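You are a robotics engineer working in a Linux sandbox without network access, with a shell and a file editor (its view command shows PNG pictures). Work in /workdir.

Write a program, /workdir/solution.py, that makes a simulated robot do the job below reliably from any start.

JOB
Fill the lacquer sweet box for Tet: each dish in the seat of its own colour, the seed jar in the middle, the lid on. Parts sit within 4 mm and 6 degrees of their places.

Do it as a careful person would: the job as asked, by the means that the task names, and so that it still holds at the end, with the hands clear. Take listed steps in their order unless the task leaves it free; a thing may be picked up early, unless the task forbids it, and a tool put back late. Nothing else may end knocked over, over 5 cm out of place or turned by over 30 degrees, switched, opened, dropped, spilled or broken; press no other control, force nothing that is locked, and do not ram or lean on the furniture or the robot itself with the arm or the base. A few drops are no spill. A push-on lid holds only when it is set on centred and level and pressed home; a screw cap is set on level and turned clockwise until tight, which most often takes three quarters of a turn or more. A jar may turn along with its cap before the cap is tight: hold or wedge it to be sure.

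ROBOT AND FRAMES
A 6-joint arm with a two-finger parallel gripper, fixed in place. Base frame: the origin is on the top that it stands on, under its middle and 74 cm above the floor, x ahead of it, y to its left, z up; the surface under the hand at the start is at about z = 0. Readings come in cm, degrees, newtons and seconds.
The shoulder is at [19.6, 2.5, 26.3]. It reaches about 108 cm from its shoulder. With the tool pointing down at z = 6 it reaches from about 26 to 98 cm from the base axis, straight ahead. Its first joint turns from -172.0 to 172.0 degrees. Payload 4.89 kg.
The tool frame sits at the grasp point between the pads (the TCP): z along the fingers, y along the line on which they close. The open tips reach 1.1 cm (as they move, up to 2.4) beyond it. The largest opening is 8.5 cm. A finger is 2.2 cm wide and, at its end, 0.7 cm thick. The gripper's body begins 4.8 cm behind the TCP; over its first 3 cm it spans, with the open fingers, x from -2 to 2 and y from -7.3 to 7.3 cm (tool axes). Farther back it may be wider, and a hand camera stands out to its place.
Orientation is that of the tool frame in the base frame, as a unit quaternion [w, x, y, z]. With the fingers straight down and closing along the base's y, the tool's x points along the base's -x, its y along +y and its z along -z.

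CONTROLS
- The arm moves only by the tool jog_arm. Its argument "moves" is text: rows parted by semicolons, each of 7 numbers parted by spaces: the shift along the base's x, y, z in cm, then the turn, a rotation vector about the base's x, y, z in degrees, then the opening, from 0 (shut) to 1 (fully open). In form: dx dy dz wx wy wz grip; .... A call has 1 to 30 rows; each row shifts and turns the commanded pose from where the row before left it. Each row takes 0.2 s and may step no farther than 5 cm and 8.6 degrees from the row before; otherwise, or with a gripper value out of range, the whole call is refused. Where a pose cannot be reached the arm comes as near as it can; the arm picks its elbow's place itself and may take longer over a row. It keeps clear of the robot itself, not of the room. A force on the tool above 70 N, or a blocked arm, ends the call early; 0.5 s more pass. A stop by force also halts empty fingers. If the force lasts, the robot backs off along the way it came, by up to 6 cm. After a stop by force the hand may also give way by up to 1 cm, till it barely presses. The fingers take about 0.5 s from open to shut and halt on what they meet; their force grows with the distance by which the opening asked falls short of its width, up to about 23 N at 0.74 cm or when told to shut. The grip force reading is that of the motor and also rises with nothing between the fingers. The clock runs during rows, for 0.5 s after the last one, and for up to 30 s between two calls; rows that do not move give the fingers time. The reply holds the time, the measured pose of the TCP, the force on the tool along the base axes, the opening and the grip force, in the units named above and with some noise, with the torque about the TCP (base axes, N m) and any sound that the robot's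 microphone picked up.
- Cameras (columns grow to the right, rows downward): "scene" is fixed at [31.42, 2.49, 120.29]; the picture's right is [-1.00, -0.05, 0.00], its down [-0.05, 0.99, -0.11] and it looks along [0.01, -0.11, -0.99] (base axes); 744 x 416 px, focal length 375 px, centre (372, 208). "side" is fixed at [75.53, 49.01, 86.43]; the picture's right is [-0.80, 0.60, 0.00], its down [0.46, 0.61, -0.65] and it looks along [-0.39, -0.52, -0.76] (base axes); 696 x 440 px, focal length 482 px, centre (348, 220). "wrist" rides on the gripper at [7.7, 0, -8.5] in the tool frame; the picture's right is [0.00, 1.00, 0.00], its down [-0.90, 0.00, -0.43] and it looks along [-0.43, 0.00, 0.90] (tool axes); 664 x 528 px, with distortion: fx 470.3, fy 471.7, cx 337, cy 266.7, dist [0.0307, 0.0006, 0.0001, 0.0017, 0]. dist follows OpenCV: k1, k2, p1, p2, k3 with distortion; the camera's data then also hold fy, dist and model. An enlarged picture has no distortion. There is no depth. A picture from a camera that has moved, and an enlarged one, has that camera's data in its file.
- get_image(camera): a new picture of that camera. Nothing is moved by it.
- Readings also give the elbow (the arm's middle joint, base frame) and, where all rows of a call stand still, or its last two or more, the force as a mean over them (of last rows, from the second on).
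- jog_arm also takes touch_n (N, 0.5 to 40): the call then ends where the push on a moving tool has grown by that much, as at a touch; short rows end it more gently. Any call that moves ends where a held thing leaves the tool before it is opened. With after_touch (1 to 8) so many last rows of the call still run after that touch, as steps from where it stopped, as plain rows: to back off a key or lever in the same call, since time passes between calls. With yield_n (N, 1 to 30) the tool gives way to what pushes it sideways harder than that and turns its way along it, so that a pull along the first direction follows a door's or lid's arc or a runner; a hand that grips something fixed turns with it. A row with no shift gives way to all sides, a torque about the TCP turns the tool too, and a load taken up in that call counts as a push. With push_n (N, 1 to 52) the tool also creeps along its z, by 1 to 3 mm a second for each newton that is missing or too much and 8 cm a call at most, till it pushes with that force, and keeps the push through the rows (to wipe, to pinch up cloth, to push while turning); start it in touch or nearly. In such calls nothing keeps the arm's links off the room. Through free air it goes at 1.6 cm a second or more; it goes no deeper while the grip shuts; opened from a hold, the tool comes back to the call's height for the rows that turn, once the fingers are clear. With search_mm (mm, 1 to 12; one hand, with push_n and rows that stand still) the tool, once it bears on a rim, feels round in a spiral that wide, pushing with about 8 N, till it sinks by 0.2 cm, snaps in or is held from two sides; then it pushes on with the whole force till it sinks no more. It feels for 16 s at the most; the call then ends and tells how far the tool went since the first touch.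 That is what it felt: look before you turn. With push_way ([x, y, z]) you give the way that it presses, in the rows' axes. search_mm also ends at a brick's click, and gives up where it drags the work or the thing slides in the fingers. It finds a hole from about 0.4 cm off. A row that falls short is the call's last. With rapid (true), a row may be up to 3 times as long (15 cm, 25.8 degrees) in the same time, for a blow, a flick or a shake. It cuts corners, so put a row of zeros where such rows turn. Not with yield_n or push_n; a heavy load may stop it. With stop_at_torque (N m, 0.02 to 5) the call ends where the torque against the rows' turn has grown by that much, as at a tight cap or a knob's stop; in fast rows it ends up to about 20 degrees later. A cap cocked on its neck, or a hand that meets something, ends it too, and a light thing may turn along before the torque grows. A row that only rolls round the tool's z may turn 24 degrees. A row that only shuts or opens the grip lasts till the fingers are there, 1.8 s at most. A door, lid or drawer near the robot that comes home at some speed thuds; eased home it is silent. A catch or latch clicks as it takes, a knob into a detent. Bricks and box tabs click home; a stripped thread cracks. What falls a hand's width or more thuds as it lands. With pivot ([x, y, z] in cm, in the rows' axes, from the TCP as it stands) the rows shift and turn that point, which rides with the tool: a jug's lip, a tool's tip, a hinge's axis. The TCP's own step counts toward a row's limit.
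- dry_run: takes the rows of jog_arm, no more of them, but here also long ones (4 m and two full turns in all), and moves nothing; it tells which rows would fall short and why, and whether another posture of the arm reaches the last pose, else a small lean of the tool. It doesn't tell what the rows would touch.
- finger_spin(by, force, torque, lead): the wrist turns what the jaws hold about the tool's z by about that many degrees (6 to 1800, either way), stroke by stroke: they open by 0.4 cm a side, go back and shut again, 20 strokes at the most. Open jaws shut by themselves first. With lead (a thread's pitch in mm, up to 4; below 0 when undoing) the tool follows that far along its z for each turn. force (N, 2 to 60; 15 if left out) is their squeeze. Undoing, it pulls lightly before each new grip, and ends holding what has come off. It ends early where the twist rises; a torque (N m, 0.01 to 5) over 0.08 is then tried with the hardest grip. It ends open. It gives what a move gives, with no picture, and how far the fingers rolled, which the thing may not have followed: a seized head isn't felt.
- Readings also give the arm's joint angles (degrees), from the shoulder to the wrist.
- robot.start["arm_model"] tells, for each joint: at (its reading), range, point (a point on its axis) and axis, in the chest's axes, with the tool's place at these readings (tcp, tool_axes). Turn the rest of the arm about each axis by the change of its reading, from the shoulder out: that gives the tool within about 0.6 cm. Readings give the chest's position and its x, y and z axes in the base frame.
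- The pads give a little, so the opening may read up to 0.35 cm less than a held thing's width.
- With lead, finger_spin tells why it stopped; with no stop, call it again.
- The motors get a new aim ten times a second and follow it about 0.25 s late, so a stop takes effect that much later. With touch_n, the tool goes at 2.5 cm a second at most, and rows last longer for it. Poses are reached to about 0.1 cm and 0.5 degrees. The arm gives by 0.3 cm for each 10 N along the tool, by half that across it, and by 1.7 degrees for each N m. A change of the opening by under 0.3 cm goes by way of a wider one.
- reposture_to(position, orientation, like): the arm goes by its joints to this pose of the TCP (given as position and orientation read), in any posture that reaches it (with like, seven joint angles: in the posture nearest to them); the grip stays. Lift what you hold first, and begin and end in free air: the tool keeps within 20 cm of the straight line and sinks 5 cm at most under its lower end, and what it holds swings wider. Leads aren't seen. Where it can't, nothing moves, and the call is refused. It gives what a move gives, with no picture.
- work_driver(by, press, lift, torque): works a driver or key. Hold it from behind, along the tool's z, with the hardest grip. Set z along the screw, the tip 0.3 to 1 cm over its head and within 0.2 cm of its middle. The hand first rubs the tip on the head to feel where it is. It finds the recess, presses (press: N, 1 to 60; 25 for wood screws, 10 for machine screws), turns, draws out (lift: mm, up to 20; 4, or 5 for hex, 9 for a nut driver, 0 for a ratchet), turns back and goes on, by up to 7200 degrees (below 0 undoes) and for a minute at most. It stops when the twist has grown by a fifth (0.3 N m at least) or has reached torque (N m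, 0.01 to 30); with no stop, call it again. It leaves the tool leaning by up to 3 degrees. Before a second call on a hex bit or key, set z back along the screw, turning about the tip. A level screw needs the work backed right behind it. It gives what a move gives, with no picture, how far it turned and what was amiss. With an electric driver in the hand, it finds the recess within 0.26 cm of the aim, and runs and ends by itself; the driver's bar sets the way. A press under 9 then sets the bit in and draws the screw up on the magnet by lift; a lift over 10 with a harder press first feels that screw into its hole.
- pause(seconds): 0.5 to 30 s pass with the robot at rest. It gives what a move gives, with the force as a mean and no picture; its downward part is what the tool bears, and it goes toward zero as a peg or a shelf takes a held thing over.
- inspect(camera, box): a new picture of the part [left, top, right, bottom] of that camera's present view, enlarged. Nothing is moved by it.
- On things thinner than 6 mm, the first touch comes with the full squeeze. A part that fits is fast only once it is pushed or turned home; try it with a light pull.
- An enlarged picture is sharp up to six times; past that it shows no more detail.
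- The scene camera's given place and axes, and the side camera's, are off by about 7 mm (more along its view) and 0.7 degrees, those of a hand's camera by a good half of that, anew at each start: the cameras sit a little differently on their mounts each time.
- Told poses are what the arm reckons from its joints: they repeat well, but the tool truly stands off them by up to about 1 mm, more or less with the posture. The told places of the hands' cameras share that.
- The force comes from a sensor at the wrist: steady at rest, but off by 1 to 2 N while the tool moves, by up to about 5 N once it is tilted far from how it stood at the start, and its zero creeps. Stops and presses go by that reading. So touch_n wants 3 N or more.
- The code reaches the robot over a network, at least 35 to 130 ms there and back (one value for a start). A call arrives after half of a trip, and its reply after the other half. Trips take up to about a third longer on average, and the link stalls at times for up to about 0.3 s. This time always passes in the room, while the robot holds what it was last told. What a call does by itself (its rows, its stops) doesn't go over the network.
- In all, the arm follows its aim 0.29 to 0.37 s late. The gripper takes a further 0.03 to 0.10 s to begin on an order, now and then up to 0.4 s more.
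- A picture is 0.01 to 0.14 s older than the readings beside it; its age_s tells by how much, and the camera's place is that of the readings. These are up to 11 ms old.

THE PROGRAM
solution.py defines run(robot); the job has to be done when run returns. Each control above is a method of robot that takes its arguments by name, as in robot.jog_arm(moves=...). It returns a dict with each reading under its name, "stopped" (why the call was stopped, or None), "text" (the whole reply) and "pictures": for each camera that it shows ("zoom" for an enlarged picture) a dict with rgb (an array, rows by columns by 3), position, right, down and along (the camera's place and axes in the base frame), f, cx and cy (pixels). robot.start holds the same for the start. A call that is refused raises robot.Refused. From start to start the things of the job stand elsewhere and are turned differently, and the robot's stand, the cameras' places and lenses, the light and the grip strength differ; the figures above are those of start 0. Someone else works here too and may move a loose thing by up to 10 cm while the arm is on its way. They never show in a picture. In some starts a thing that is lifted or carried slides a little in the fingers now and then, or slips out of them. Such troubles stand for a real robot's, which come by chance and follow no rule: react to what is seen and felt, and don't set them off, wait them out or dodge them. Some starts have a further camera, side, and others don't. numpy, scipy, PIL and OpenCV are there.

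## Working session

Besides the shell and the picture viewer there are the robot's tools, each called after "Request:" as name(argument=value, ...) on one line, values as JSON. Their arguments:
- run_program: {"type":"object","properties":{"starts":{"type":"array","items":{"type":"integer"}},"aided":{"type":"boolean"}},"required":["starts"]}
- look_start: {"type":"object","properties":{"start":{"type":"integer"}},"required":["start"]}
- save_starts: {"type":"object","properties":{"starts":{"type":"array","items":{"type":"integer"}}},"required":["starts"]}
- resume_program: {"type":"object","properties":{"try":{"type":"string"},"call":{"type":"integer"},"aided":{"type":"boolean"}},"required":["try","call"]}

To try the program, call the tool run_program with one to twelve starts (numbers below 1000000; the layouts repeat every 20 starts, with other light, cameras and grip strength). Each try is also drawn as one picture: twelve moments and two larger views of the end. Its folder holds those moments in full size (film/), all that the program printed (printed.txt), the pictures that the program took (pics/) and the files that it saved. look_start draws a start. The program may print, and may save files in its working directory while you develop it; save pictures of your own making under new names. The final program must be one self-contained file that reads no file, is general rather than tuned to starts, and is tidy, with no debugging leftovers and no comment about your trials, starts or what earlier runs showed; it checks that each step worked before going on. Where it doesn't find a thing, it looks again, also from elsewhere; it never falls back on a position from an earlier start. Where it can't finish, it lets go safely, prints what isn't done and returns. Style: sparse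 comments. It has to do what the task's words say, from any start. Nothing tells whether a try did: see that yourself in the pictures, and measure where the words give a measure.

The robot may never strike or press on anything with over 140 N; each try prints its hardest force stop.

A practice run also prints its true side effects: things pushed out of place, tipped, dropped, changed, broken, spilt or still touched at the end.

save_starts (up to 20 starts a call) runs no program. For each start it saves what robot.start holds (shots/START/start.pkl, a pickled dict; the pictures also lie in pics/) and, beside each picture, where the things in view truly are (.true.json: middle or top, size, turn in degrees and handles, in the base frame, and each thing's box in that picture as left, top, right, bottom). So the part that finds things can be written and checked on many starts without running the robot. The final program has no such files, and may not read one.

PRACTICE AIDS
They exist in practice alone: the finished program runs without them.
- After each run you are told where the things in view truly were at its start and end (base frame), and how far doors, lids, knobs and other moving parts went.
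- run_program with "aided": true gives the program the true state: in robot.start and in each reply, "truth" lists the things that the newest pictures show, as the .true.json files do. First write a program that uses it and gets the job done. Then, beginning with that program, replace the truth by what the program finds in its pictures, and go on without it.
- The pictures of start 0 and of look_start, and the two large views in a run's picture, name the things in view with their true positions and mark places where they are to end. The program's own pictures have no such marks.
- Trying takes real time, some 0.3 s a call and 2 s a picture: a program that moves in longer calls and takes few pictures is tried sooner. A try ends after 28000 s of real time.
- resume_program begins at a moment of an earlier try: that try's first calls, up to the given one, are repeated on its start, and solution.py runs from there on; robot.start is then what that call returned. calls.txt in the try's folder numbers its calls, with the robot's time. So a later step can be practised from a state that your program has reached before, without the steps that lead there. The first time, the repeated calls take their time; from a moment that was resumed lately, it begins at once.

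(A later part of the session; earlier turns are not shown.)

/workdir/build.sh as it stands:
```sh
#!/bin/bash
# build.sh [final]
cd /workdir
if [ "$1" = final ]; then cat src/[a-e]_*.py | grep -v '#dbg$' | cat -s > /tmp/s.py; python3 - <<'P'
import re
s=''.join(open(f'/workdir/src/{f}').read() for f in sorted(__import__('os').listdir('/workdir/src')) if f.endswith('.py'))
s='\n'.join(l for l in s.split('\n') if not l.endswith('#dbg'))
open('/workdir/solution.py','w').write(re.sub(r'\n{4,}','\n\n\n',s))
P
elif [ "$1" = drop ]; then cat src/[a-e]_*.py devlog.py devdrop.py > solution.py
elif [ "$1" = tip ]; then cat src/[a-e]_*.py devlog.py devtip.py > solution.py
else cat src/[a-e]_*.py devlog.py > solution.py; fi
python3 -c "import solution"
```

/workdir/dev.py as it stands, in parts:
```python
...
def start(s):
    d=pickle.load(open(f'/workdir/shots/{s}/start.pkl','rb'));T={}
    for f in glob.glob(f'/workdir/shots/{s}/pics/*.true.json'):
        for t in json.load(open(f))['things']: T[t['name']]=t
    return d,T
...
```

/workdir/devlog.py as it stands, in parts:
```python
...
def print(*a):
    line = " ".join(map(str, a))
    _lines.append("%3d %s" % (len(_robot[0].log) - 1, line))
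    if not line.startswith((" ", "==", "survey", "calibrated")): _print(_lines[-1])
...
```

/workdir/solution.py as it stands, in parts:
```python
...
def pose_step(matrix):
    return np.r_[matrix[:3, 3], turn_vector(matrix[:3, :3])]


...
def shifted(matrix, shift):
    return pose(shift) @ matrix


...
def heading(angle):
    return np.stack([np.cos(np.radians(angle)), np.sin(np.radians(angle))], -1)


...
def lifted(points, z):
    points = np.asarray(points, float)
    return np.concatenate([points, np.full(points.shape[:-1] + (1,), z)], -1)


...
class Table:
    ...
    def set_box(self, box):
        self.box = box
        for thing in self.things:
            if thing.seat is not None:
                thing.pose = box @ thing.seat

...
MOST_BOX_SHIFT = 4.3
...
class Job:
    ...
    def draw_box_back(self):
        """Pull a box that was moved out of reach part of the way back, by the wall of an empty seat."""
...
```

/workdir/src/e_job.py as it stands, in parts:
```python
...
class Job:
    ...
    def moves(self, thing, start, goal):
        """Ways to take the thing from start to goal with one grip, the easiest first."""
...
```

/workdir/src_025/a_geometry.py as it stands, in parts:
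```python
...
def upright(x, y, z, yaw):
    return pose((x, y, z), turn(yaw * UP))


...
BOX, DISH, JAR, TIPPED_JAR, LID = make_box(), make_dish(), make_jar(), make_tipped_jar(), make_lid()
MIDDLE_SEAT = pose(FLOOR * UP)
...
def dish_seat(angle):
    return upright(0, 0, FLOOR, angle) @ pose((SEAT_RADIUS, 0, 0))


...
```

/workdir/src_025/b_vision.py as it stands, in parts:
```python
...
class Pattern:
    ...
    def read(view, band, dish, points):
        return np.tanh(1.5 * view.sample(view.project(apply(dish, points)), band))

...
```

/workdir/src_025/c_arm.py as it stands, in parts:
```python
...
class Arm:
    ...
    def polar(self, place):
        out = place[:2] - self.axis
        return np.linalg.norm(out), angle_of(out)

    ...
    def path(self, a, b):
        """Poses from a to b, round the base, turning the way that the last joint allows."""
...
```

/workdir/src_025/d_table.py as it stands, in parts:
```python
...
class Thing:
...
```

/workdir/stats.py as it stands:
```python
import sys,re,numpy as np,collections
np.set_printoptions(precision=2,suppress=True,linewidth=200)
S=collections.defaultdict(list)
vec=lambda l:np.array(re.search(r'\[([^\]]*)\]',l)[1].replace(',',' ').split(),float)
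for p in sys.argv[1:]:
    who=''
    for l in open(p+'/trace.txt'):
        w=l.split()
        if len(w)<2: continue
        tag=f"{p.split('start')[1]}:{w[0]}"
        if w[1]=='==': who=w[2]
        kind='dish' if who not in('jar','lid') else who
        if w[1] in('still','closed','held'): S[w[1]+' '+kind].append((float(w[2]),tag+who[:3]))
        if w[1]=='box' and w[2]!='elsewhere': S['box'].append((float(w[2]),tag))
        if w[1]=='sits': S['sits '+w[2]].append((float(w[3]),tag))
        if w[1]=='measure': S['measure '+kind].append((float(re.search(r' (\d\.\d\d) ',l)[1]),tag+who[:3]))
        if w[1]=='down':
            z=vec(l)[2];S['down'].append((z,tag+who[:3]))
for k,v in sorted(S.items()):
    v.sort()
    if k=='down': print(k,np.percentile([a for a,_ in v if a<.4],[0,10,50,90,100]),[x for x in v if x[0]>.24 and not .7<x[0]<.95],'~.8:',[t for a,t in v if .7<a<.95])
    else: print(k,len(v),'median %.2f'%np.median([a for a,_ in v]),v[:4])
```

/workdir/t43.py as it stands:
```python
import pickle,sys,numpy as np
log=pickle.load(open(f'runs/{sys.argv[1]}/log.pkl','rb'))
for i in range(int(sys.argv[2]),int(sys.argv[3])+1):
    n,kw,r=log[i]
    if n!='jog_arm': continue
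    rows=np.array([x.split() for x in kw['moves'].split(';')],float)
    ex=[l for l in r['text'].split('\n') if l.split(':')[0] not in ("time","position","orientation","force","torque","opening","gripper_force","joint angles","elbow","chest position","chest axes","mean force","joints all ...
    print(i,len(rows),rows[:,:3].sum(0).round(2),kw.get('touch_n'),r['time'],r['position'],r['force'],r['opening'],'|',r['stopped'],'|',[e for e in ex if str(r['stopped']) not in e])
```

```bash
cd /workdir && grep -B7 -A8 -E "felt.* 0.25 True" runs/029_*/trace.txt | sed "s/('', array(\[0., 0., 0., 0.\]))//; s/  */ /g" | cut -c1-170; awk '$1>=225 && $1<=250' runs/029_start115/trace.txt | sed "s/('', array(\[0., 0., 0., 0.\]))//; s/  */ /g" | cut -c1-170
```

```text
runs/029_start116/trace.txt-171 felt pink dish -0.01 True lean 10 [-0.3 -0.6 0.6]
runs/029_start116/trace.txt-174 box 0.47 0.21 [ 0.02 0.04 -0.19]
runs/029_start116/trace.txt-176 == yellow dish [-20.4 0. -15.8 -27.4 -27.1 -24.5] 
runs/029_start116/trace.txt-177 move True (-90, 0) cost 1 6.6 clear 25.0
runs/029_start116/trace.txt-180 measure yellow dish 0.91 1.00 [ 0.57 0.03 0.18 -0. 0. -1.33]
runs/029_start116/trace.txt-180 levels [0.14 0.94] ['0.53']
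runs/029_start116/trace.txt-180 near 
runs/029_start116/trace.txt:182 felt yellow dish 0.25 True lean 0 [ 0.5 -0.5 -0.2]
runs/029_start116/trace.txt-185 still 0.80 1.00
runs/029_start116/trace.txt-188 closed 0.66 [ 0.08 -0.09 0. 0. 0. -0.06] -0.018381029792229876
runs/029_start116/trace.txt-191 held 0.68 0.84 [ 0.02 -0.02 0.03 0. 0. 0. ] 5.31
runs/029_start116/trace.txt-191 box 0.33 0.12 [0. 0.03 0.15]
runs/029_start116/trace.txt-194 held 0.72 0.87 [ 0.02 -0.02 0.03 0. 0. 0. ] 5.31
runs/029_start116/trace.txt-194 box 0.33 0.10 [ 0.02 0.04 -0.17]
runs/029_start116/trace.txt-196 down [-0.04 -0.07 0.27 -0.34 0.01 0.1 ] [ 1.3 -0.7 -1.6]
runs/029_start116/trace.txt-200 felt yellow dish 0.00 True lean 0 [-0.1 -0.1 0.3]
226 move False (90, -10) cost 8 6.6 clear 24.8
229 measure white dish 0.97 1.00 [-0.13 -0.5 0.35 -1.66 -2.02 -0.44]
229 near 
231 still 0.82 1.00
234 closed 0.83 [-0.14 -0.06 -0. 0. -0. -0.37] 0.029006337123074162
238 down [ 0.01 0.06 1.1 0.1 -0.21 0.16] [-0.2 0.1 -0.7]
243 == white dish [-8.1 -8. -8. -8. -8. 0. ] 
244 move True (90, -10) cost 12 6.6 clear 23.4
247 measure white dish 0.97 1.00 [-0.01 -0.05 0.01 0. 0. 0.43]
247 levels [0.03 0.83] ['0.97']
247 near 
249 felt white dish 0.04 True lean 10 [0. 0.1 2. ]
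```

Request:
run_program(starts=[117,118,119,301,302,306])

```text
start 117: the program ran to its end; ended at 569 s after 311 calls; force stops 0; side effects: none; picture: runs/030_start117/film.png
truly, at the start (base frame, cm): lacquer sweet box middle [33.1, -7.3, 1.6], turned 87.0 degrees; blue sweet dish middle [22.0, -53.2, 2.6], turned -1.0 degrees; red sweet dish middle [25.4, -44.8, 2.6], turned 163.0 degrees; white sweet dish middle [38.3, -30.1, 2.6], turned 88.0 degrees; green sweet dish middle [19.8, -33.4, 2.6], turned 155.0 degrees; pink sweet dish middle [51.1, -34.0, 1.8], turned -124.0 degrees; yellow sweet dish middle [40.1, -52.4, 2.6], turned 80.0 degrees; seed jar middle [53.8, -2.5, 2.8], turned -109.0 degrees; lacquer lid middle [32.2, 27.0, 5.4], turned 90.0 degrees; bamboo board middle [28.9, -40.3, 0.6], turned 88.0 degrees; racket charging dock middle [7.0, -64.0, 30.1], turned -180.0 degrees; mosquito racket middle [7.0, -64.0, 50.9], turned 180.0 degrees
truly, at the end (base frame, cm): lacquer sweet box middle [33.1, -7.3, 1.6], turned 87.0 degrees; blue sweet dish middle [26.8, -7.1, 3.4], turned -93.0 degrees; red sweet dish middle [39.3, -7.6, 3.4], turned 87.0 degrees; white sweet dish middle [36.0, -12.8, 3.4], turned 27.0 degrees; green sweet dish middle [30.3, -1.8, 3.4], turned -153.0 degrees; pink sweet dish middle [29.7, -12.6, 3.4], turned -33.0 degrees; yellow sweet dish middle [36.4, -1.9, 3.4], turned 147.0 degrees; seed jar middle [33.1, -7.2, 4.4], turned 98.0 degrees; lacquer lid middle [33.0, -7.2, 6.2], turned -153.0 degrees; bamboo board middle [31.0, 23.5, 0.6], turned 90.0 degrees; bamboo board middle [28.9, -40.3, 0.6], turned 88.0 degrees
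truly, parts that move: racket key slides from 0 (shut) to 2 (open) mm: -0 at the start, -0 to -0 on the way, -0 at the end
311 The box is filled and closed.
real 791 s cpu 31 s

start 118: the program ran to its end; ended at 599 s after 327 calls; force stops 0; side effects: none; picture: runs/030_start118/film.png
truly, at the start (base frame, cm): lacquer sweet box middle [38.7, -9.5, 1.6], turned -5.0 degrees; blue sweet dish middle [26.8, -27.9, 2.6], turned -177.0 degrees; red sweet dish middle [31.6, -38.2, 2.6], turned 102.0 degrees; white sweet dish middle [21.0, -43.3, 2.6], turned 58.0 degrees; green sweet dish middle [32.6, -61.1, 1.8], turned 4.0 degrees; pink sweet dish middle [50.3, -49.1, 1.8], turned -55.0 degrees; yellow sweet dish middle [51.3, -37.2, 1.8], turned -153.0 degrees; seed jar middle [57.7, 2.8, 2.8], turned 21.0 degrees; lacquer lid middle [29.9, 25.9, 5.4], turned 87.0 degrees; racket charging dock middle [7.0, -64.0, 30.1], turned -180.0 degrees; mosquito racket middle [7.0, -64.0, 50.9], turned 180.0 degrees; bamboo board middle [31.0, -39.5, 0.6], turned 90.0 degrees
truly, at the end (base frame, cm): lacquer sweet box middle [38.7, -9.5, 1.6], turned -5.0 degrees; blue sweet dish middle [39.2, -3.3, 3.4], turned 175.0 degrees; red sweet dish middle [38.1, -15.7, 3.4], turned -5.0 degrees; white sweet dish middle [33.0, -12.1, 3.4], turned -65.0 degrees; green sweet dish middle [44.2, -6.9, 3.4], turned 115.0 degrees; pink sweet dish middle [33.5, -6.0, 3.4], turned -125.0 degrees; yellow sweet dish middle [43.8, -13.1, 3.4], turned 56.0 degrees; seed jar middle [38.7, -9.4, 4.4], turned -14.0 degrees; lacquer lid middle [38.7, -9.6, 6.2], turned -65.0 degrees; bamboo board middle [31.0, -39.5, 0.6], turned 90.0 degrees; bamboo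 board middle [28.5, 22.5, 0.6], turned 87.0 degrees
truly, parts that move: racket key slides from 0 (shut) to 2 (open) mm: -0 at the start, -0 to -0 on the way, -0 at the end
103 the white dish is not where it was
327 The box is filled and closed.
real 818 s cpu 36 s

start 119: the program ran to its end; ended at 609 s after 322 calls; force stops 0; side effects: none; picture: runs/030_start119/film.png
truly, at the start (base frame, cm): lacquer sweet box middle [34.3, -8.7, 1.6], turned 95.0 degrees; blue sweet dish middle [34.9, -51.6, 2.6], turned 2.0 degrees; red sweet dish middle [36.7, -40.2, 2.6], turned -87.0 degrees; white sweet dish middle [49.0, -28.9, 1.8], turned 90.0 degrees; green sweet dish middle [22.7, -49.0, 2.6], turned -176.0 degrees; pink sweet dish middle [55.3, -51.3, 1.8], turned 9.0 degrees; yellow sweet dish middle [27.4, -39.4, 2.6], turned -97.0 degrees; seed jar middle [53.4, 12.8, 2.8], turned -142.0 degrees; lacquer lid middle [32.2, 27.0, 5.4], turned 90.0 degrees; racket charging dock middle [7.0, -64.0, 30.1], turned -180.0 degrees; racket key middle [7.0, -62.6, 44.9], slid to -0.0 (shut 0.0, open 0.2); mosquito racket middle [7.0, -64.0, 50.9], turned 180.0 degrees; bamboo board middle [27.7, -40.7, 0.6], turned 93.0 degrees
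truly, at the end (base frame, cm): lacquer sweet box middle [34.3, -8.7, 1.6], turned 95.0 degrees; blue sweet dish middle [28.1, -9.3, 3.4], turned -86.0 degrees; red sweet dish middle [40.5, -8.1, 3.4], turned 95.0 degrees; white sweet dish middle [38.0, -13.8, 3.4], turned 35.0 degrees; green sweet dish middle [30.8, -3.6, 3.4], turned -145.0 degrees; pink sweet dish middle [31.7, -14.4, 3.4], turned -25.0 degrees; yellow sweet dish middle [37.0, -3.0, 3.4], turned 155.0 degrees; seed jar middle [34.3, -8.7, 4.4], turned 74.0 degrees; lacquer lid middle [34.3, -8.6, 6.2], turned -145.0 degrees; bamboo board middle [27.7, -40.7, 0.6], turned 93.0 degrees; bamboo board middle [31.0, 23.5, 0.6], turned 90.0 degrees
truly, parts that move: racket key slides from 0 (shut) to 2 (open) mm: -0 at the start, -0 to -0 on the way, -0 at the end
322 The box is filled and closed.
real 821 s cpu 34 s

start 301: the program ran to its end; ended at 625 s after 337 calls; force stops 0; side effects: none; picture: runs/030_start301/film.png
truly, at the start (base frame, cm): lacquer sweet box middle [33.0, -8.0, 1.6], turned 90.0 degrees; blue sweet dish middle [51.5, -49.1, 1.8], turned 168.0 degrees; red sweet dish middle [52.2, -38.6, 1.8], turned 178.0 degrees; white sweet dish middle [55.0, -23.3, 1.8], turned 110.0 degrees; green sweet dish middle [21.2, -53.4, 2.6], turned -129.0 degrees; pink sweet dish middle [18.0, -39.8, 2.6], turned -163.0 degrees; yellow sweet dish middle [28.2, -33.0, 2.6], turned -92.0 degrees; seed jar middle [48.1, -1.0, 2.8], turned 8.0 degrees; lacquer lid middle [31.3, 27.0, 5.4], turned 83.0 degrees; bamboo board middle [27.4, -43.5, 0.6], turned 88.0 degrees
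truly, at the end (base frame, cm): lacquer sweet box middle [33.0, -8.0, 1.6], turned 90.0 degrees; blue sweet dish middle [26.7, -7.9, 3.4], turned -90.0 degrees; red sweet dish middle [39.3, -8.0, 3.4], turned 90.0 degrees; white sweet dish middle [36.2, -13.4, 3.4], turned 30.0 degrees; green sweet dish middle [29.9, -2.6, 3.4], turned -150.0 degrees; pink sweet dish middle [29.9, -13.4, 3.4], turned -30.0 degrees; yellow sweet dish middle [36.0, -2.6, 3.4], turned 150.0 degrees; seed jar middle [33.0, -8.0, 4.4], turned 68.0 degrees; lacquer lid middle [33.1, -8.0, 6.2], turned -150.0 degrees; bamboo board middle [29.7, 23.6, 0.6], turned 83.0 degrees; bamboo board middle [27.4, -43.5, 0.6], turned 88.0 degrees
truly, parts that move: racket key slides from 0 (shut) to 2 (open) mm: -0 at the start, -0 to -0 on the way, -0 at the end
337 The box is filled and closed.
real 811 s cpu 34 s

start 302: the program ran to its end; ended at 669 s after 349 calls; force stops 0; side effects: none; picture: runs/030_start302/film.png
truly, at the start (base frame, cm): lacquer sweet box middle [35.4, -7.9, 1.6], turned 11.0 degrees; blue sweet dish middle [34.0, -50.9, 2.6], turned 94.0 degrees; red sweet dish middle [46.4, -35.9, 1.8], turned 82.0 degrees; white sweet dish middle [32.4, -29.9, 2.6], turned 94.0 degrees; green sweet dish middle [24.1, -53.0, 2.6], turned 152.0 degrees; pink sweet dish middle [24.7, -41.0, 2.6], turned 94.0 degrees; yellow sweet dish middle [18.5, -31.1, 2.6], turned 169.0 degrees; seed jar middle [47.7, 12.3, 2.8], turned -162.0 degrees; lacquer lid middle [27.2, 27.0, 5.4], turned 90.0 degrees; bamboo board middle [26.0, 23.5, 0.6], turned 90.0 degrees
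truly, at the end (base frame, cm): lacquer sweet box middle [35.4, -7.9, 1.6], turned 11.0 degrees; blue sweet dish middle [34.2, -1.8, 3.4], turned -169.0 degrees; red sweet dish middle [36.7, -14.0, 3.4], turned 11.0 degrees; white sweet dish middle [30.7, -12.0, 3.4], turned -49.0 degrees; green sweet dish middle [40.1, -3.8, 3.4], turned 131.0 degrees; pink sweet dish middle [29.5, -5.9, 3.4], turned -109.0 degrees; yellow sweet dish middle [41.3, -9.9, 3.4], turned 71.0 degrees; seed jar middle [35.4, -7.9, 4.4], turned 60.0 degrees; lacquer lid middle [35.4, -7.9, 6.2], turned -109.0 degrees; bamboo board middle [26.0, 23.5, 0.6], turned 90.0 degrees; bamboo board middle [24.2, -41.0, 0.6], turned 94.0 degrees
244 the yellow dish is not where it was
349 The box is filled and closed.
real 877 s cpu 35 s

start 306: the program ran to its end; ended at 591 s after 322 calls; force stops 0; side effects: none; picture: runs/030_start306/film.png
truly, at the start (base frame, cm): lacquer sweet box middle [32.2, -19.8, 1.6], turned 95.0 degrees; blue sweet dish middle [34.0, -63.8, 2.6], turned 4.0 degrees; red sweet dish middle [37.1, -51.7, 2.6], turned -82.0 degrees; white sweet dish middle [17.9, -47.5, 2.6], turned 95.0 degrees; green sweet dish middle [19.2, -61.1, 2.6], turned 166.0 degrees; pink sweet dish middle [28.7, -53.0, 2.6], turned 98.0 degrees; yellow sweet dish middle [51.1, -48.4, 1.8], turned -36.0 degrees; seed jar middle [52.9, -4.0, 2.8], turned 128.0 degrees; lacquer lid middle [34.1, 19.7, 5.4], turned 104.0 degrees; bamboo board middle [28.2, -53.0, 0.6], turned 98.0 degrees
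truly, at the end (base frame, cm): lacquer sweet box middle [32.2, -19.8, 1.6], turned 95.0 degrees; blue sweet dish middle [25.9, -20.4, 3.4], turned -85.0 degrees; red sweet dish middle [38.5, -19.4, 3.4], turned 95.0 degrees; white sweet dish middle [35.8, -24.9, 3.4], turned 35.0 degrees; green sweet dish middle [28.6, -14.7, 3.4], turned -145.0 degrees; pink sweet dish middle [29.6, -25.5, 3.4], turned -25.0 degrees; yellow sweet dish middle [34.8, -14.2, 3.4], turned 155.0 degrees; seed jar middle [32.1, -19.9, 4.4], turned -17.0 degrees; lacquer lid middle [32.2, -19.8, 6.2], turned -145.0 degrees; bamboo board middle [28.2, -53.1, 0.6], turned 98.0 degrees; bamboo board middle [28.1, 16.4, 0.6], turned 88.0 degrees
truly, parts that move: racket key slides from 0 (shut) to 2 (open) mm: -0 at the start, -0 to -0 on the way, -0 at the end
322 The box is filled and closed.
real 783 s cpu 31 s
```

```bash
cd /workdir; cat t46.py; python3 stats.py runs/030_*; grep -h felt runs/030_*/trace.txt | awk '{for(i=1;i<=NF;i++) if($i=="True"||$i=="False") print $(i-1),$i}' | sort -n | uniq -c | tr -s ' ' | tr '\n' ';'
```

```text
import sys,glob,pickle
from dev import start,truth_pose,shape_of
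exec(''.join(open(f).read() for f in sorted(glob.glob(f'/workdir/{sys.argv[1]}/[a-e]_*.py'))))
import dev
class R: pass
for s in range(20):
    d,T=start(s); r=R(); r.start=d; job=Job(r); tb=job.table
    tb.box=truth_pose(T['lacquer sweet box']); tb.seats=np.arange(0,360,60)
    ang=dict(red=0,yellow=60,green=120,blue=180,pink=240,white=300)
    names={}
    for n,t in T.items():
        sh={'dish':DISH,'jar':JAR,'lid':LID}.get(n.split()[-1])
        if sh: th=Thing(sh,truth_pose(t)); tb.things.append(th); tb.note(th,th.pose); names[th]=n.split()[0]
    out=[]
    goal=lambda th: tb.box@(dish_seat(ang[names[th]]) if th.shape is DISH else pose(FLOOR*UP))
    for th in sorted(tb.things,key=lambda th:([DISH,JAR,LID].index(th.shape),job.arm.polar(goal(th)[:3,3])[0])):
        mv=job.moves(th,th.pose,goal(th))
        if mv:
            m=mv[0]; sp=[np.linalg.norm(job.arm.housings(e@m.grip)[0]-lifted(job.arm.axis,26.3)) for e in (m.start,m.goal)]
            out.append('%s%d%s'%(names[th][0],m.key[1],'(%.1f)'%min(sp) if min(sp)<17 else ''))
        else: out.append(names[th][0]+'--')
        th.pose=goal(th)
    print(s,' '.join(out))
box 146 median 0.44 [(0.15, '117:285'), (0.15, '118:153'), (0.16, '302:325'), (0.17, '118:159')]
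closed dish 38 median 0.82 [(0.54, '301:104gre'), (0.56, '118:211gre'), (0.56, '119:93gre'), (0.57, '117:94gre')]
closed jar 6 median 0.55 [(0.38, '117:252jar'), (0.38, '119:264jar'), (0.44, '118:273jar'), (0.65, '302:293jar')]
closed lid 6 median 0.57 [(0.3, '117:296lid'), (0.3, '118:312lid'), (0.57, '119:307lid'), (0.58, '301:322lid')]
down [-0.1  -0.03  0.01  0.07  0.26] [(np.float64(0.26), '302:105whi')] ~.8: ['302:144blu', '301:142pin']
held dish 73 median 0.82 [(0.48, '118:214gre'), (0.5, '117:100gre'), (0.51, '117:97gre'), (0.54, '119:70blu')]
held jar 12 median 0.60 [(0.36, '306:268jar'), (0.36, '306:271jar'), (0.56, '301:282jar'), (0.57, '118:276jar')]
held lid 12 median 0.90 [(0.5, '118:316lid'), (0.51, '118:319lid'), (0.79, '302:338lid'), (0.79, '302:341lid')]
measure dish 40 median 0.90 [(0.55, '118:203gre'), (0.72, '301:96gre'), (0.76, '119:222red'), (0.78, '302:132blu')]
measure jar 6 median 0.69 [(0.52, '117:244jar'), (0.53, '118:265jar'), (0.68, '119:256jar'), (0.69, '306:257jar')]
measure lid 6 median 0.86 [(0.81, '118:307lid'), (0.84, '306:302lid'), (0.86, '301:317lid'), (0.87, '119:302lid')]
sits jar 12 median 0.51 [(0.43, '119:296'), (0.44, '118:288'), (0.46, '118:304'), (0.47, '302:308')]
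sits lid 6 median 0.93 [(0.55, '118:326'), (0.84, '302:348'), (0.92, '119:321'), (0.93, '117:310')]
still dish 39 median 0.89 [(0.03, '118:103whi'), (0.55, '118:208gre'), (0.64, '301:101gre'), (0.74, '117:91gre')]
still jar 6 median 0.62 [(0.47, '118:270jar'), (0.52, '117:249jar'), (0.6, '119:261jar'), (0.64, '302:290jar')]
still lid 6 median 0.88 [(0.82, '118:309lid'), (0.82, '301:319lid'), (0.87, '117:293lid'), (0.88, '119:304lid')]
 1 -1.25 False; 1 -0.08 True; 2 -0.07 True; 9 -0.05 True; 4 -0.04 True; 13 -0.03 True; 5 -0.02 True; 5 -0.01 True; 4 -0.00 True; 1 0.00 True; 4 0.01 True; 5 0.02 True; 6 0.03 True; 7 0.04 True; 8 0.05 True; 5 0.06 True; 6 0.07 True; 1 0.08 True; 1 0.09 True;
```

```bash
cd /workdir && cat > t58.py <<'E'
from dev import *
for s in range(20):
    d,T=start(s)
    m=d['arm_model'];ax=m['point'][0][:2]
    b=T.get('lacquer sweet box');l=T.get('lacquer lid');j=T.get('seed jar')
    f=lambda t:(np.round(t['centre'],1).tolist(),round(t['yaw']),'r%.0f'%np.hypot(*(np.array(t['centre'][:2])-ax))) if t else None
    print(s,np.round(ax,1),d['position'],'box',f(b),'lid',f(l),'jar',f(j),'dish r',sorted(round(np.hypot(*(np.array(t['centre'][:2])-ax))) for n,t in T.items() if 'dish' in n))
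E
python3 t58.py
```

```text
0 [6. 0.] [29.33, -51.56, 25.3] box ([33.0, -8.0, 1.6], 90, 'r28') lid ([31.6, 26.6, 5.4], 89, 'r37') jar ([51.8, 11.6, 2.8], 96, 'r47') dish r [35, 40, 51, 52, 62, 78]
1 [6. 0.] [49.58, 14.09, 27.5] box ([33.0, -8.0, 1.6], 90, 'r28') lid ([31.3, 27.0, 5.4], 83, 'r37') jar ([48.1, -1.0, 2.8], 8, 'r42') dish r [40, 42, 54, 56, 60, 67]
2 [6. 0.] [48.72, -16.07, 27.99] box ([35.4, -7.9, 1.6], 11, 'r30') lid ([27.2, 27.0, 5.4], 90, 'r34') jar ([47.7, 12.3, 2.8], -162, 'r43') dish r [34, 40, 45, 54, 56, 58]
3 [6. 0.] [30.61, -54.17, 28.08] box ([32.4, -47.2, 1.6], 89, 'r54') lid ([33.1, -17.8, 5.4], -1, 'r32') jar ([50.1, -48.1, 2.8], 11, 'r65') dish r [74, 76, 79, 89, 93, 98]
4 [6. 0.] [43.24, 7.96, 33.38] box ([33.0, -8.0, 1.6], 90, 'r28') lid ([39.3, 27.6, 5.4], -10, 'r43') jar ([18.5, 19.5, 3.6], 138, 'r23') dish r [34, 38, 48, 54, 55, 61]
5 [6. 0.] [49.39, -16.46, 29.06] box ([44.8, 1.9, 1.6], -165, 'r39') lid ([32.2, 37.0, 5.4], 90, 'r45') jar ([51.2, 23.3, 2.8], 117, 'r51') dish r [29, 37, 40, 51, 52, 55]
6 [6. 0.] [56.07, -6.98, 28.54] box ([32.2, -19.8, 1.6], 95, 'r33') lid ([34.1, 19.7, 5.4], 104, 'r34') jar ([52.9, -4.0, 2.8], 128, 'r47') dish r [49, 58, 60, 63, 66, 70]
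7 [6. 0.] [55.42, -0.35, 30.76] box ([32.4, -8.8, 1.6], 87, 'r28') lid ([29.3, 27.0, 5.4], 86, 'r36') jar ([59.6, 3.1, 2.8], 110, 'r54') dish r [35, 46, 47, 57, 61, 67]
8 [6. 0.] [33.26, -44.05, 34.97] box ([41.4, -7.5, 1.6], -170, 'r36') lid ([29.4, 27.1, 5.4], 86, 'r36') jar ([47.1, 12.6, 2.8], 148, 'r43') dish r [35, 44, 46, 55, 59, 67]
9 [6. 0.] [38.28, 44.15, 27.42] box ([28.3, 17.3, 1.6], 134, 'r28') lid ([3.7, 41.9, 5.4], 135, 'r42') jar ([38.9, 44.3, 2.8], 7, 'r55') dish r [35, 50, 53, 54, 58, 74]
10 [6. 0.] [40.87, -19.41, 28.03] box ([33.0, -3.0, 1.6], 90, 'r27') lid ([34.1, 32.0, 5.4], 8, 'r43') jar ([49.2, 3.2, 2.8], 172, 'r43') dish r [32, 43, 43, 47, 54, 61]
11 [6. 0.] [42.07, -31.73, 26.02] box ([36.2, -7.5, 1.6], 3, 'r31') lid ([31.6, 26.3, 5.4], 87, 'r37') jar ([50.5, 18.2, 2.8], -170, 'r48') dish r [36, 40, 54, 57, 57, 64]
12 [6. 0.] [40.78, -21.02, 27.66] box ([33.0, -8.0, 1.6], 90, 'r28') lid ([29.7, 26.4, 5.4], 91, 'r35') jar ([54.8, 0.7, 2.8], -44, 'r49') dish r [35, 44, 47, 52, 53, 71]
13 [6. 0.] [60.49, 19.98, 29.56] box ([39.8, -7.5, 1.6], 90, 'r35') lid ([32.7, 27.4, 5.4], 89, 'r38') jar ([56.5, 1.4, 2.8], -150, 'r51') dish r [34, 52, 52, 54, 60, 64]
14 [6. 0.] [75.85, 6.53, 15.57] box ([32.6, -47.1, 1.6], 90, 'r54') lid ([35.1, -12.3, 5.4], -84, 'r32') jar ([49.0, -40.1, 2.8], 144, 'r59') dish r [76, 77, 86, 88, 95, 100]
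15 [6. 0.] [40.0, -23.22, 26.4] box ([32.2, -14.2, 1.6], 93, 'r30') lid ([33.7, 23.3, 5.4], 121, 'r36') jar ([52.5, -21.2, 2.8], -29, 'r51') dish r [41, 43, 52, 52, 59, 63]
16 [6. 0.] [48.93, 9.6, 32.59] box ([33.0, -8.0, 1.6], 90, 'r28') lid ([32.2, 26.0, 5.4], 91, 'r37') jar ([49.2, -1.9, 2.8], -71, 'r43') dish r [37, 50, 52, 54, 58, 72]
17 [6. 0.] [56.82, -1.88, 29.75] box ([33.1, -7.3, 1.6], 87, 'r28') lid ([32.2, 27.0, 5.4], 90, 'r38') jar ([53.8, -2.5, 2.8], -109, 'r48') dish r [36, 44, 49, 56, 56, 63]
18 [6. 0.] [45.83, -30.55, 28.31] box ([38.7, -9.5, 1.6], -5, 'r34') lid ([29.9, 25.9, 5.4], 87, 'r35') jar ([57.7, 2.8, 2.8], 21, 'r52') dish r [35, 46, 46, 59, 66, 67]
19 [6. 0.] [17.21, -43.96, 34.97] box ([34.3, -8.7, 1.6], 95, 'r30') lid ([32.2, 27.0, 5.4], 90, 'r38') jar ([53.4, 12.8, 2.8], -142, 'r49') dish r [45, 51, 52, 52, 59, 71]
```

```bash
cd /workdir && cat > t59.py <<'E'
import sys,glob,pickle
from dev import start,truth_pose,shape_of
exec(''.join(open(f).read() for f in sorted(glob.glob(f'/workdir/src/[a-e]_*.py'))))
class R: pass
d,T=start(0); r=R(); r.start=d
for rad in (21,22,23,24,25,26,27,28):
    row=[]
    for yaw in range(0,60,10):
        job=Job(r); tb=job.table
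        tb.box=upright(6+rad,0,0,yaw); tb.seats=np.arange(0,360,60); tb.visited=[np.array(p) for p in ((20,-35),(50,-50),(50,12),(32,27))]
        bad='';mx=0
        goals=sorted([(DISH,tb.box@dish_seat(a)) for a in range(0,360,60)],key=lambda g:job.arm.polar(g[1][:3,3])[0])+[(JAR,tb.box@MIDDLE_SEAT),(LID,tb.box@MIDDLE_SEAT)]
        for sh,g in goals:
            th=Thing(sh,g);tb.things.append(th)
            mv=job.moves(th,g,g)
            if not mv: bad+=sh.name[0]
            else: mx=max(mx,abs(mv[0].key[1]))
        row.append('%3d%-3s'%(mx,bad))
    print(rad,*row)
E
python3 t59.py; grep -l "box elsewhere" runs/0[12]*/trace.txt runs/03*/trace.txt | wc -l;  grep -H "box elsewhere" runs/0[123]*/trace.txt | cut -c1-150 | head -40
```

```text
21  25d    32d    46     46     46     32d  
22  25d    46     46     39     46     25d  
23  25d    46     39     39     46     25d  
24  25d    46     39     39     46     46   
25  18d    46     39     32     39     46   
26  46     39     32     32     39     46   
27  46     39     32     32     39     46   
28  46     39     32     25     32     46   
31
runs/013_start5/trace.txt:197       box elsewhere 0.07 0.12 [-7.06  0.99 27.45]
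runs/013_start5/trace.txt:201       box elsewhere 0.05 0.11 [-7.07  0.15 27.61]
runs/013_start5/trace.txt:205       box elsewhere 0.05 0.11 [-7.1   0.17 27.61]
runs/013_start9/trace.txt:248       box elsewhere 0.20 0.09 [-0.31  0.19 -0.17]
runs/014_start1/trace.txt:306       box elsewhere 0.46 0.09 [ 0.01 -0.05  0.43]
runs/014_start1/trace.txt:309       box elsewhere 0.38 0.06 [ 0.02  0.11 -0.45]
runs/014_start11/trace.txt: 99       box elsewhere 0.12 0.18 [ 0.76  0.6  -1.36]
runs/014_start11/trace.txt:105       box elsewhere 0.13 0.15 [ 0.21  0.93 -6.91]
runs/014_start11/trace.txt:174       box elsewhere 0.24 0.07 [-0.02 -0.1  -0.04]
runs/014_start14/trace.txt:210       box elsewhere 0.38 0.08 [ 0.02 -0.04  0.23]
runs/014_start6/trace.txt: 83       box elsewhere 0.15 0.14 [-0.82 -1.97 -0.29]
runs/014_start6/trace.txt:174       box elsewhere 0.46 0.07 [ 0.01  0.01 -0.52]
runs/014_start7/trace.txt:148       box elsewhere 0.39 0.09 [-0.04  0.05  0.29]
runs/014_start7/trace.txt:170       box elsewhere 0.00 0.09 [-0.41 -6.33 23.83]
runs/014_start7/trace.txt:189       box elsewhere 0.45 0.10 [-0.16 -0.04 -0.47]
runs/014_start7/trace.txt:192       box elsewhere 0.25 0.07 [ 0.38 -0.26 -0.31]
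runs/014_start8/trace.txt:101       box elsewhere 0.12 0.11 [ 0.13  0.34 -3.5 ]
runs/014_start8/trace.txt:123       box elsewhere 0.38 0.07 [ 0.   -0.18  0.9 ]
runs/014_start8/trace.txt:127       box elsewhere 0.03 0.17 [  5.83 -10.45  19.39]
runs/014_start8/trace.txt:131       box elsewhere 0.01 0.14 [ 8.11 -6.37  7.16]
runs/014_start8/trace.txt:135       box elsewhere 0.31 0.07 [ 0.08  0.08 -0.91]
runs/014_start8/trace.txt:139       box elsewhere 0.02 0.15 [ 7.72 -6.28  8.17]
runs/014_start8/trace.txt:143       box elsewhere 0.27 0.07 [-0.14 -0.24  5.15]
runs/014_start8/trace.txt:147       box elsewhere 0.50 0.07 [-0.06  0.07  0.89]
runs/014_start8/trace.txt:191       box elsewhere 0.47 0.06 [ 0.04  0.09 -0.15]
runs/015_start16/trace.txt:195       box elsewhere 0.37 0.08 [-0.03  0.1   0.22]
runs/015_start17/trace.txt:209       box elsewhere 0.07 0.10 [-4.73 -6.75 29.44]
runs/015_start18/trace.txt: 98       box elsewhere 0.23 0.18 [ 0.7   0.36 -0.37]
runs/017_start17/trace.txt:197       box elsewhere 0.31 0.07 [-0.07 -0.02  1.31]
runs/017_start17/trace.txt:251       box elsewhere 0.02 0.15 [ -8.12  -0.75 -27.34]
runs/017_start18/trace.txt:117       box elsewhere 0.23 0.17 [ 0.71  0.35 -0.42]
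runs/017_start2/trace.txt:140       box elsewhere 0.23 0.18 [-0.13  0.04 -0.51]
runs/017_start2/trace.txt:146       box elsewhere 0.14 0.14 [ 0.65  0.45 -0.66]
runs/017_start2/trace.txt:190       box elsewhere 0.28 0.09 [-0.01  0.11 -0.47]
runs/017_start6/trace.txt:102       box elsewhere 0.14 0.14 [-0.85 -1.91 -0.35]
runs/018_start18/trace.txt:118       box elsewhere 0.25 0.17 [ 0.72  0.33 -0.35]
runs/018_start18/trace.txt:132       box elsewhere 0.19 0.14 [ 0.8   0.51 -0.61]
runs/018_start38/trace.txt:116       box elsewhere 0.21 0.21 [ 0.56  0.44 -0.19]
runs/024_start106/trace.txt:259       box elsewhere 0.04 0.15 [ -4.87  -6.25 -29.3 ]
runs/025_start1/trace.txt:297       box elsewhere 0.48 0.06 [ 0.01 -0.08  0.61]
```

```bash
cd /workdir && cat moved.py; cat > t60.py <<'E'
import pickle,glob,os,numpy as np
for d in sorted(glob.glob('runs/0*_start*')):
    f=d+'/log.pkl'
    if not os.path.exists(f): continue
    try: log=pickle.load(open(f,'rb'))
    except Exception: continue
    last=None
    for i,(n,kw,r) in enumerate(log):
        for t in r.get('truth',[]):
            if t['name']=='lacquer sweet box':
                c=np.array(t['centre'])
                if last is not None and np.linalg.norm(c-last)>1: print(d,i,last,c,t['yaw'],r.get('time'))
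                last=c
E
python3 t60.py
```

```text
import pickle,sys,glob,numpy as np
for path in sys.argv[1:]:
    log=pickle.load(open(path+'/log.pkl','rb'));T={};W={}
    op=8.5;pos=None;lastheld=-99
    for i,(n,kw,r) in enumerate(log):
        op=r.get('opening',op);pos=r.get('position',pos)
        for t in r.get('truth',[]):
            c=np.array(t['centre']);k=t['name']+('' if 'board' not in t['name'] else str(c[1]>0))
            if 'board' in k: continue
            if k in T:
                d=np.linalg.norm(c[:2]-T[k][0][:2]);near=any(np.hypot(*(np.array(x[2]['position'][:2])-T[k][0][:2]))<4 and x[2]['opening']<5.6 for x in log[max(W[k]-1,0):i+1] if 'position' in x[2])
                if d>0.3 and not near: print(path,W[k],i,k,T[k][0],c,round(d,1),round(t.get('yaw',0)-T[k][1]))
            T[k]=(c,t.get('yaw',0));W[k]=iTraceback (most recent call last):
  File "/workdir/t60.py", line 8, in <module>
    for i,(n,kw,r) in enumerate(log):
          ^^^^^^^^
ValueError: too many values to unpack (expected 3)
```

```bash
cd /workdir && sed -i 's/    last=None$/    last=None\n    if not isinstance(log,list) or not log or len(log[0])!=3: continue/' t60.py && timeout 550 python3 t60.py
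```

```text
runs/012_start0 63 [33.  -8.   1.6] [25.1 -7.   1.6] 87.0 124.3
```

```bash
cd /workdir && ls runs/012_start0; python3 t43.py 012_start0 40 70 | cut -c1-130; python3 - <<'E'
import pickle
log=pickle.load(open('/workdir/runs/012_start0/log.pkl','rb'))
for i,(n,kw,r) in enumerate(log[:70]):
    for t in r.get('truth',[]):
        if t['name']=='lacquer sweet box': print(i,t['centre'],end='; ')
E
```

```text
calls.txt
film
film.png
log.pkl
pics
printed.txt
solution.py
trace.txt
41 13 [ 2.    4.97 -0.02] None 69.9 [37.43, -9.59, 34.03] [0.2, -0.9, 1.2] 8.53 | None | []
43 28 [ 15.25 -40.88 -14.93] None 78.1 [52.74, -50.47, 19.04] [-0.1, 1.3, -1.1] 8.53 | None | []
45 18 [-4.52 40.67  2.98] None 83.4 [48.18, -9.8, 22.04] [-0.5, 0.0, -0.5] 8.53 | None | []
49 25 [  5.88 -43.39 -11.39] None 89.6 [54.13, -53.22, 10.62] [-0.2, 0.2, 0.0] 6.59 | None | []
50 4 [ 2.54 -5.44  0.  ] 6 92.8 [56.65, -58.62, 10.61] [-0.3, 0.6, 0.3] 6.59 | None | []
52 7 [-0.09 -0.54 -4.  ] None 95.2 [56.57, -59.16, 6.68] [-0.3, 0.3, 0.4] 6.59 | None | []
53 10 [ 0.   0.  -2.5] 5 98.0 [56.59, -59.19, 4.21] [-0.3, 0.1, 0.0] 6.59 | None | []
54 3 [0. 0. 0.] None 99.6 [56.58, -59.19, 4.22] [-0.7, 0.4, 2.8] 5.31 | None | []
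56 8 [0.   0.   6.51] None 102.2 [56.55, -59.21, 10.61] [-0.6, 0.1, -1.4] 5.31 | None | []
57 22 [-3.4  48.84  0.  ] None 107.3 [53.14, -10.38, 10.65] [-0.1, 0.0, -1.4] 5.31 | None | []
58 4 [ 0.   0.  -4.7] 5 110.0 [53.15, -10.36, 5.96] [-0.4, 0.0, -1.3] 5.31 | None | []
59 20 [ 0.   0.  -3.1] 4 113.4 [53.16, -10.37, 4.21] [0.1, -0.6, 0.3] 5.31 | stopped in row 14: the force on the tool changed by a
60 3 [0. 0. 0.] None 114.9 [53.15, -10.37, 4.21] [-0.2, -0.2, 0.2] 6.15 | None | []
61 8 [0. 0. 5.] None 117.3 [53.19, -10.36, 9.24] [-0.3, 0.1, 0.1] 6.15 | None | []
62 2 [0.   0.   1.28] None 118.5 [53.16, -10.36, 10.52] [-0.2, -0.3, 0.0] 6.15 | None | []
63 24 [-6.95  0.49  8.6 ] None 124.3 [46.21, -9.92, 19.09] [-0.6, 0.0, -0.6] 8.53 | None | []
66 25 [ 0.86 -0.22 -8.36] None 130.8 [47.03, -10.07, 10.71] [-0.4, -1.1, 1.3] 6.64 | None | []
67 4 [ 5.93 -0.9   0.  ] 6 134.0 [53.01, -10.97, 10.71] [-0.8, -1.4, 1.1] 6.64 | None | []
69 7 [-0.15  0.01 -3.89] None 136.5 [52.86, -10.98, 6.87] [-0.2, -1.5, 1.3] 6.64 | None | []
70 10 [ 0.   0.  -2.5] 5 139.3 [52.87, -10.99, 4.37] [-0.1, -1.4, 2.0] 6.64 | None | []
0 [33.0, -8.0, 1.6]; 1 [33.0, -8.0, 1.6]; 2 [33.0, -8.0, 1.6]; 3 [33.0, -8.0, 1.6]; 4 [33.0, -8.0, 1.6]; 5 [33.0, -8.0, 1.6]; 6 [33.0, -8.0, 1.6]; 7 [33.0, -8.0, 1.6]; 8 [33.0, -8.0, 1.6]; 9 [33.0, -8.0, 1.6]; 10 [33.0, -8.0, 1.6]; 11 [33.0, -8.0, 1.6]; 12 [33.0, -8.0, 1.6]; 13 [33.0, -8.0, 1.6]; 14 [33.0, -8.0, 1.6]; 15 [33.0, -8.0, 1.6]; 16 [33.0, -8.0, 1.6]; 17 [33.0, -8.0, 1.6]; 18 [33.0, -8.0, 1.6]; 19 [33.0, -8.0, 1.6]; 20 [33.0, -8.0, 1.6]; 21 [33.0, -8.0, 1.6]; 22 [33.0, -8.0, 1.6]; 23 [33.0, -8.0, 1.6]; 24 [33.0, -8.0, 1.6]; 25 [33.0, -8.0, 1.6]; 26 [33.0, -8.0, 1.6]; 27 [33.0, -8.0, 1.6]; 28 [33.0, -8.0, 1.6]; 29 [33.0, -8.0, 1.6]; 30 [33.0, -8.0, 1.6]; 31 [33.0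, -8.0, 1.6]; 32 [33.0, -8.0, 1.6]; 33 [33.0, -8.0, 1.6]; 34 [33.0, -8.0, 1.6]; 35 [33.0, -8.0, 1.6]; 36 [33.0, -8.0, 1.6]; 37 [33.0, -8.0, 1.6]; 38 [33.0, -8.0, 1.6]; 39 [33.0, -8.0, 1.6]; 40 [33.0, -8.0, 1.6]; 41 [33.0, -8.0, 1.6]; 42 [33.0, -8.0, 1.6]; 43 [33.0, -8.0, 1.6]; 44 [33.0, -8.0, 1.6]; 45 [33.0, -8.0, 1.6]; 46 [33.0, -8.0, 1.6]; 47 [33.0, -8.0, 1.6]; 48 [33.0, -8.0, 1.6]; 49 [33.0, -8.0, 1.6]; 50 [33.0, -8.0, 1.6]; 51 [33.0, -8.0, 1.6]; 52 [33.0, -8.0, 1.6]; 53 [33.0, -8.0, 1.6]; 54 [33.0, -8.0, 1.6]; 55 [33.0, -8.0, 1.6]; 56 [33.0, -8.0, 1.6]; 57 [33.0, -8.0, 1.6]; 58 [33.0, -8.0, 1.6]; 59 [33.0, -8.0, 1.6]; 60 [33.0, -8.0, 1.6]; 61 [33.0, -8.0, 1.6]; 62 [33.0, -8.0, 1.6]; 63 [25.1, -7.0, 1.6]; 64 [25.1, -7.0, 1.6]; 65 [25.1, -7.0, 1.6]; 66 [25.1, -7.0, 1.6]; 67 [25.1, -7.0, 1.6]; 68 [25.1, -7.0, 1.6]; 69 [25.1, -7.0, 1.6]; 
```

```bash
cd /workdir && cat devdrop.py devtip.py
```

```text
_insert, _dropped = Job.insert, set()
_rng = np.random.default_rng()
def _drop_insert(self, seat):
    thing = self.load
    if str(thing) in _dropped or thing.shape is DISH:
        return _insert(self, seat)
    _dropped.add(str(thing))
    goal, start = self.table.box @ seat, self.load.pose
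    at = self.arm.path(self.arm.pose, goal @ inverse(self.held))
    share = _rng.uniform(0.6 if thing.shape is LID else 0.75, 0.98)
    place = levelled(at(share) @ self.held)
    self.carry_over(place)
    print("DROP", thing, "%.2f" % share, pose_step(inverse(self.table.box) @ self.load.pose))
    self.arm.set_opening(8.5)
    self.check_hold()
Job.insert = _drop_insert

del NEEDED[DISH]; del NEEDED[LID]
_rng = np.random.default_rng()
_work = Job.work
def _tip_work(self):
    table = self.table
    table.find_box(); table.find_box = lambda: None
    table.survey(); table.surveys = 4
    for round_ in range(2):
        jar = table.all(JAR)[0]
        jar.seat = None; jar.setbacks = 0; jar.tried.clear(); self.blocked.clear()
        views = table.revisit(jar)
        if not views: return
        if round_ == 0: home = jar.pose
        for _ in range(60):
            goal = upright(*(home[:2, 3] + _rng.normal(0, 2, 2)), home[2, 3], _rng.uniform(0, 360)) @ ON_SIDE
            global tipped
            keep, tipped = tipped, lambda m: False
            move = self.reachable(self.moves(jar, jar.pose, goal))
            tipped = keep
            if move: break
        else: return
        self.approach(jar, move, views); self.pick(jar, move); self.set_down(move.goal)
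        if round_ != 1:
            views = table.revisit(jar)
            for _ in range(60):
                goal = upright(*(home[:2, 3] + _rng.normal(0, 2, 2)), home[2, 3], _rng.uniform(0, 360)) @ ON_SIDE
                move = views and self.reachable(self.moves(jar, jar.pose, goal))
                if move:
                    self.approach(jar, move, views); self.pick(jar, move); self.set_down(move.goal); break
        print("TIPPED", pose_step(jar.pose)[:3], "cap towards %.0f" % angle_of(jar.pose[:2, 2]))
        jar.pose, jar.fallen = upright(*(jar.pose[:2, 3] + _rng.normal(0, 4, 2)), 0.4, 0), True
        jar.tried.clear()
        _work(self)
        print("RESULT", self.undone()[-2:])
        if jar.seat is None: return
Job.work = _tip_work
```

```bash
cd /workdir && cat > devbox.py <<'E'

_rng = np.random.default_rng()
_put_in, _count = Job.put_in, [0, int(_rng.integers(1, 3))]
def _box_put_in(self, thing):
    global MOST_BOX_SHIFT
    _count[0] += 1
    if _count[0] == _count[1]:
        table = self.table
        old, first, keep = table.box, table.first_box, MOST_BOX_SHIFT
        way = self.arm.polar(old[:3, 3])[1] + 180 + _rng.uniform(-35, 35)
        table.first_box, MOST_BOX_SHIFT = shifted(old, lifted(_rng.uniform(5.5, 8.5) * heading(way), 0)), 10
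        try:
            self.draw_box_back()
        except Setback as why:
            print("DRAG FAILED", why)
        print("DRAGGED", _count, pose_step(old)[[0, 1, 5]], pose_step(table.box)[[0, 1, 5]], "r %.1f" % self.arm.polar(table.box[:3, 3])[0])
        table.set_box(old)
        table.first_box, MOST_BOX_SHIFT, self.box_drawn = first, keep, False
    return _put_in(self, thing)
Job.put_in = _box_put_in
E
sed -i 's/^elif \[ "$1" = tip \]/elif [ "$1" = box ]; then cat src\/[a-e]_*.py devlog.py devbox.py > solution.py\n&/' build.sh && ./build.sh box && tail -3 solution.py
```

```text
        table.first_box, MOST_BOX_SHIFT, self.box_drawn = first, keep, False
    return _put_in(self, thing)
Job.put_in = _box_put_in
```

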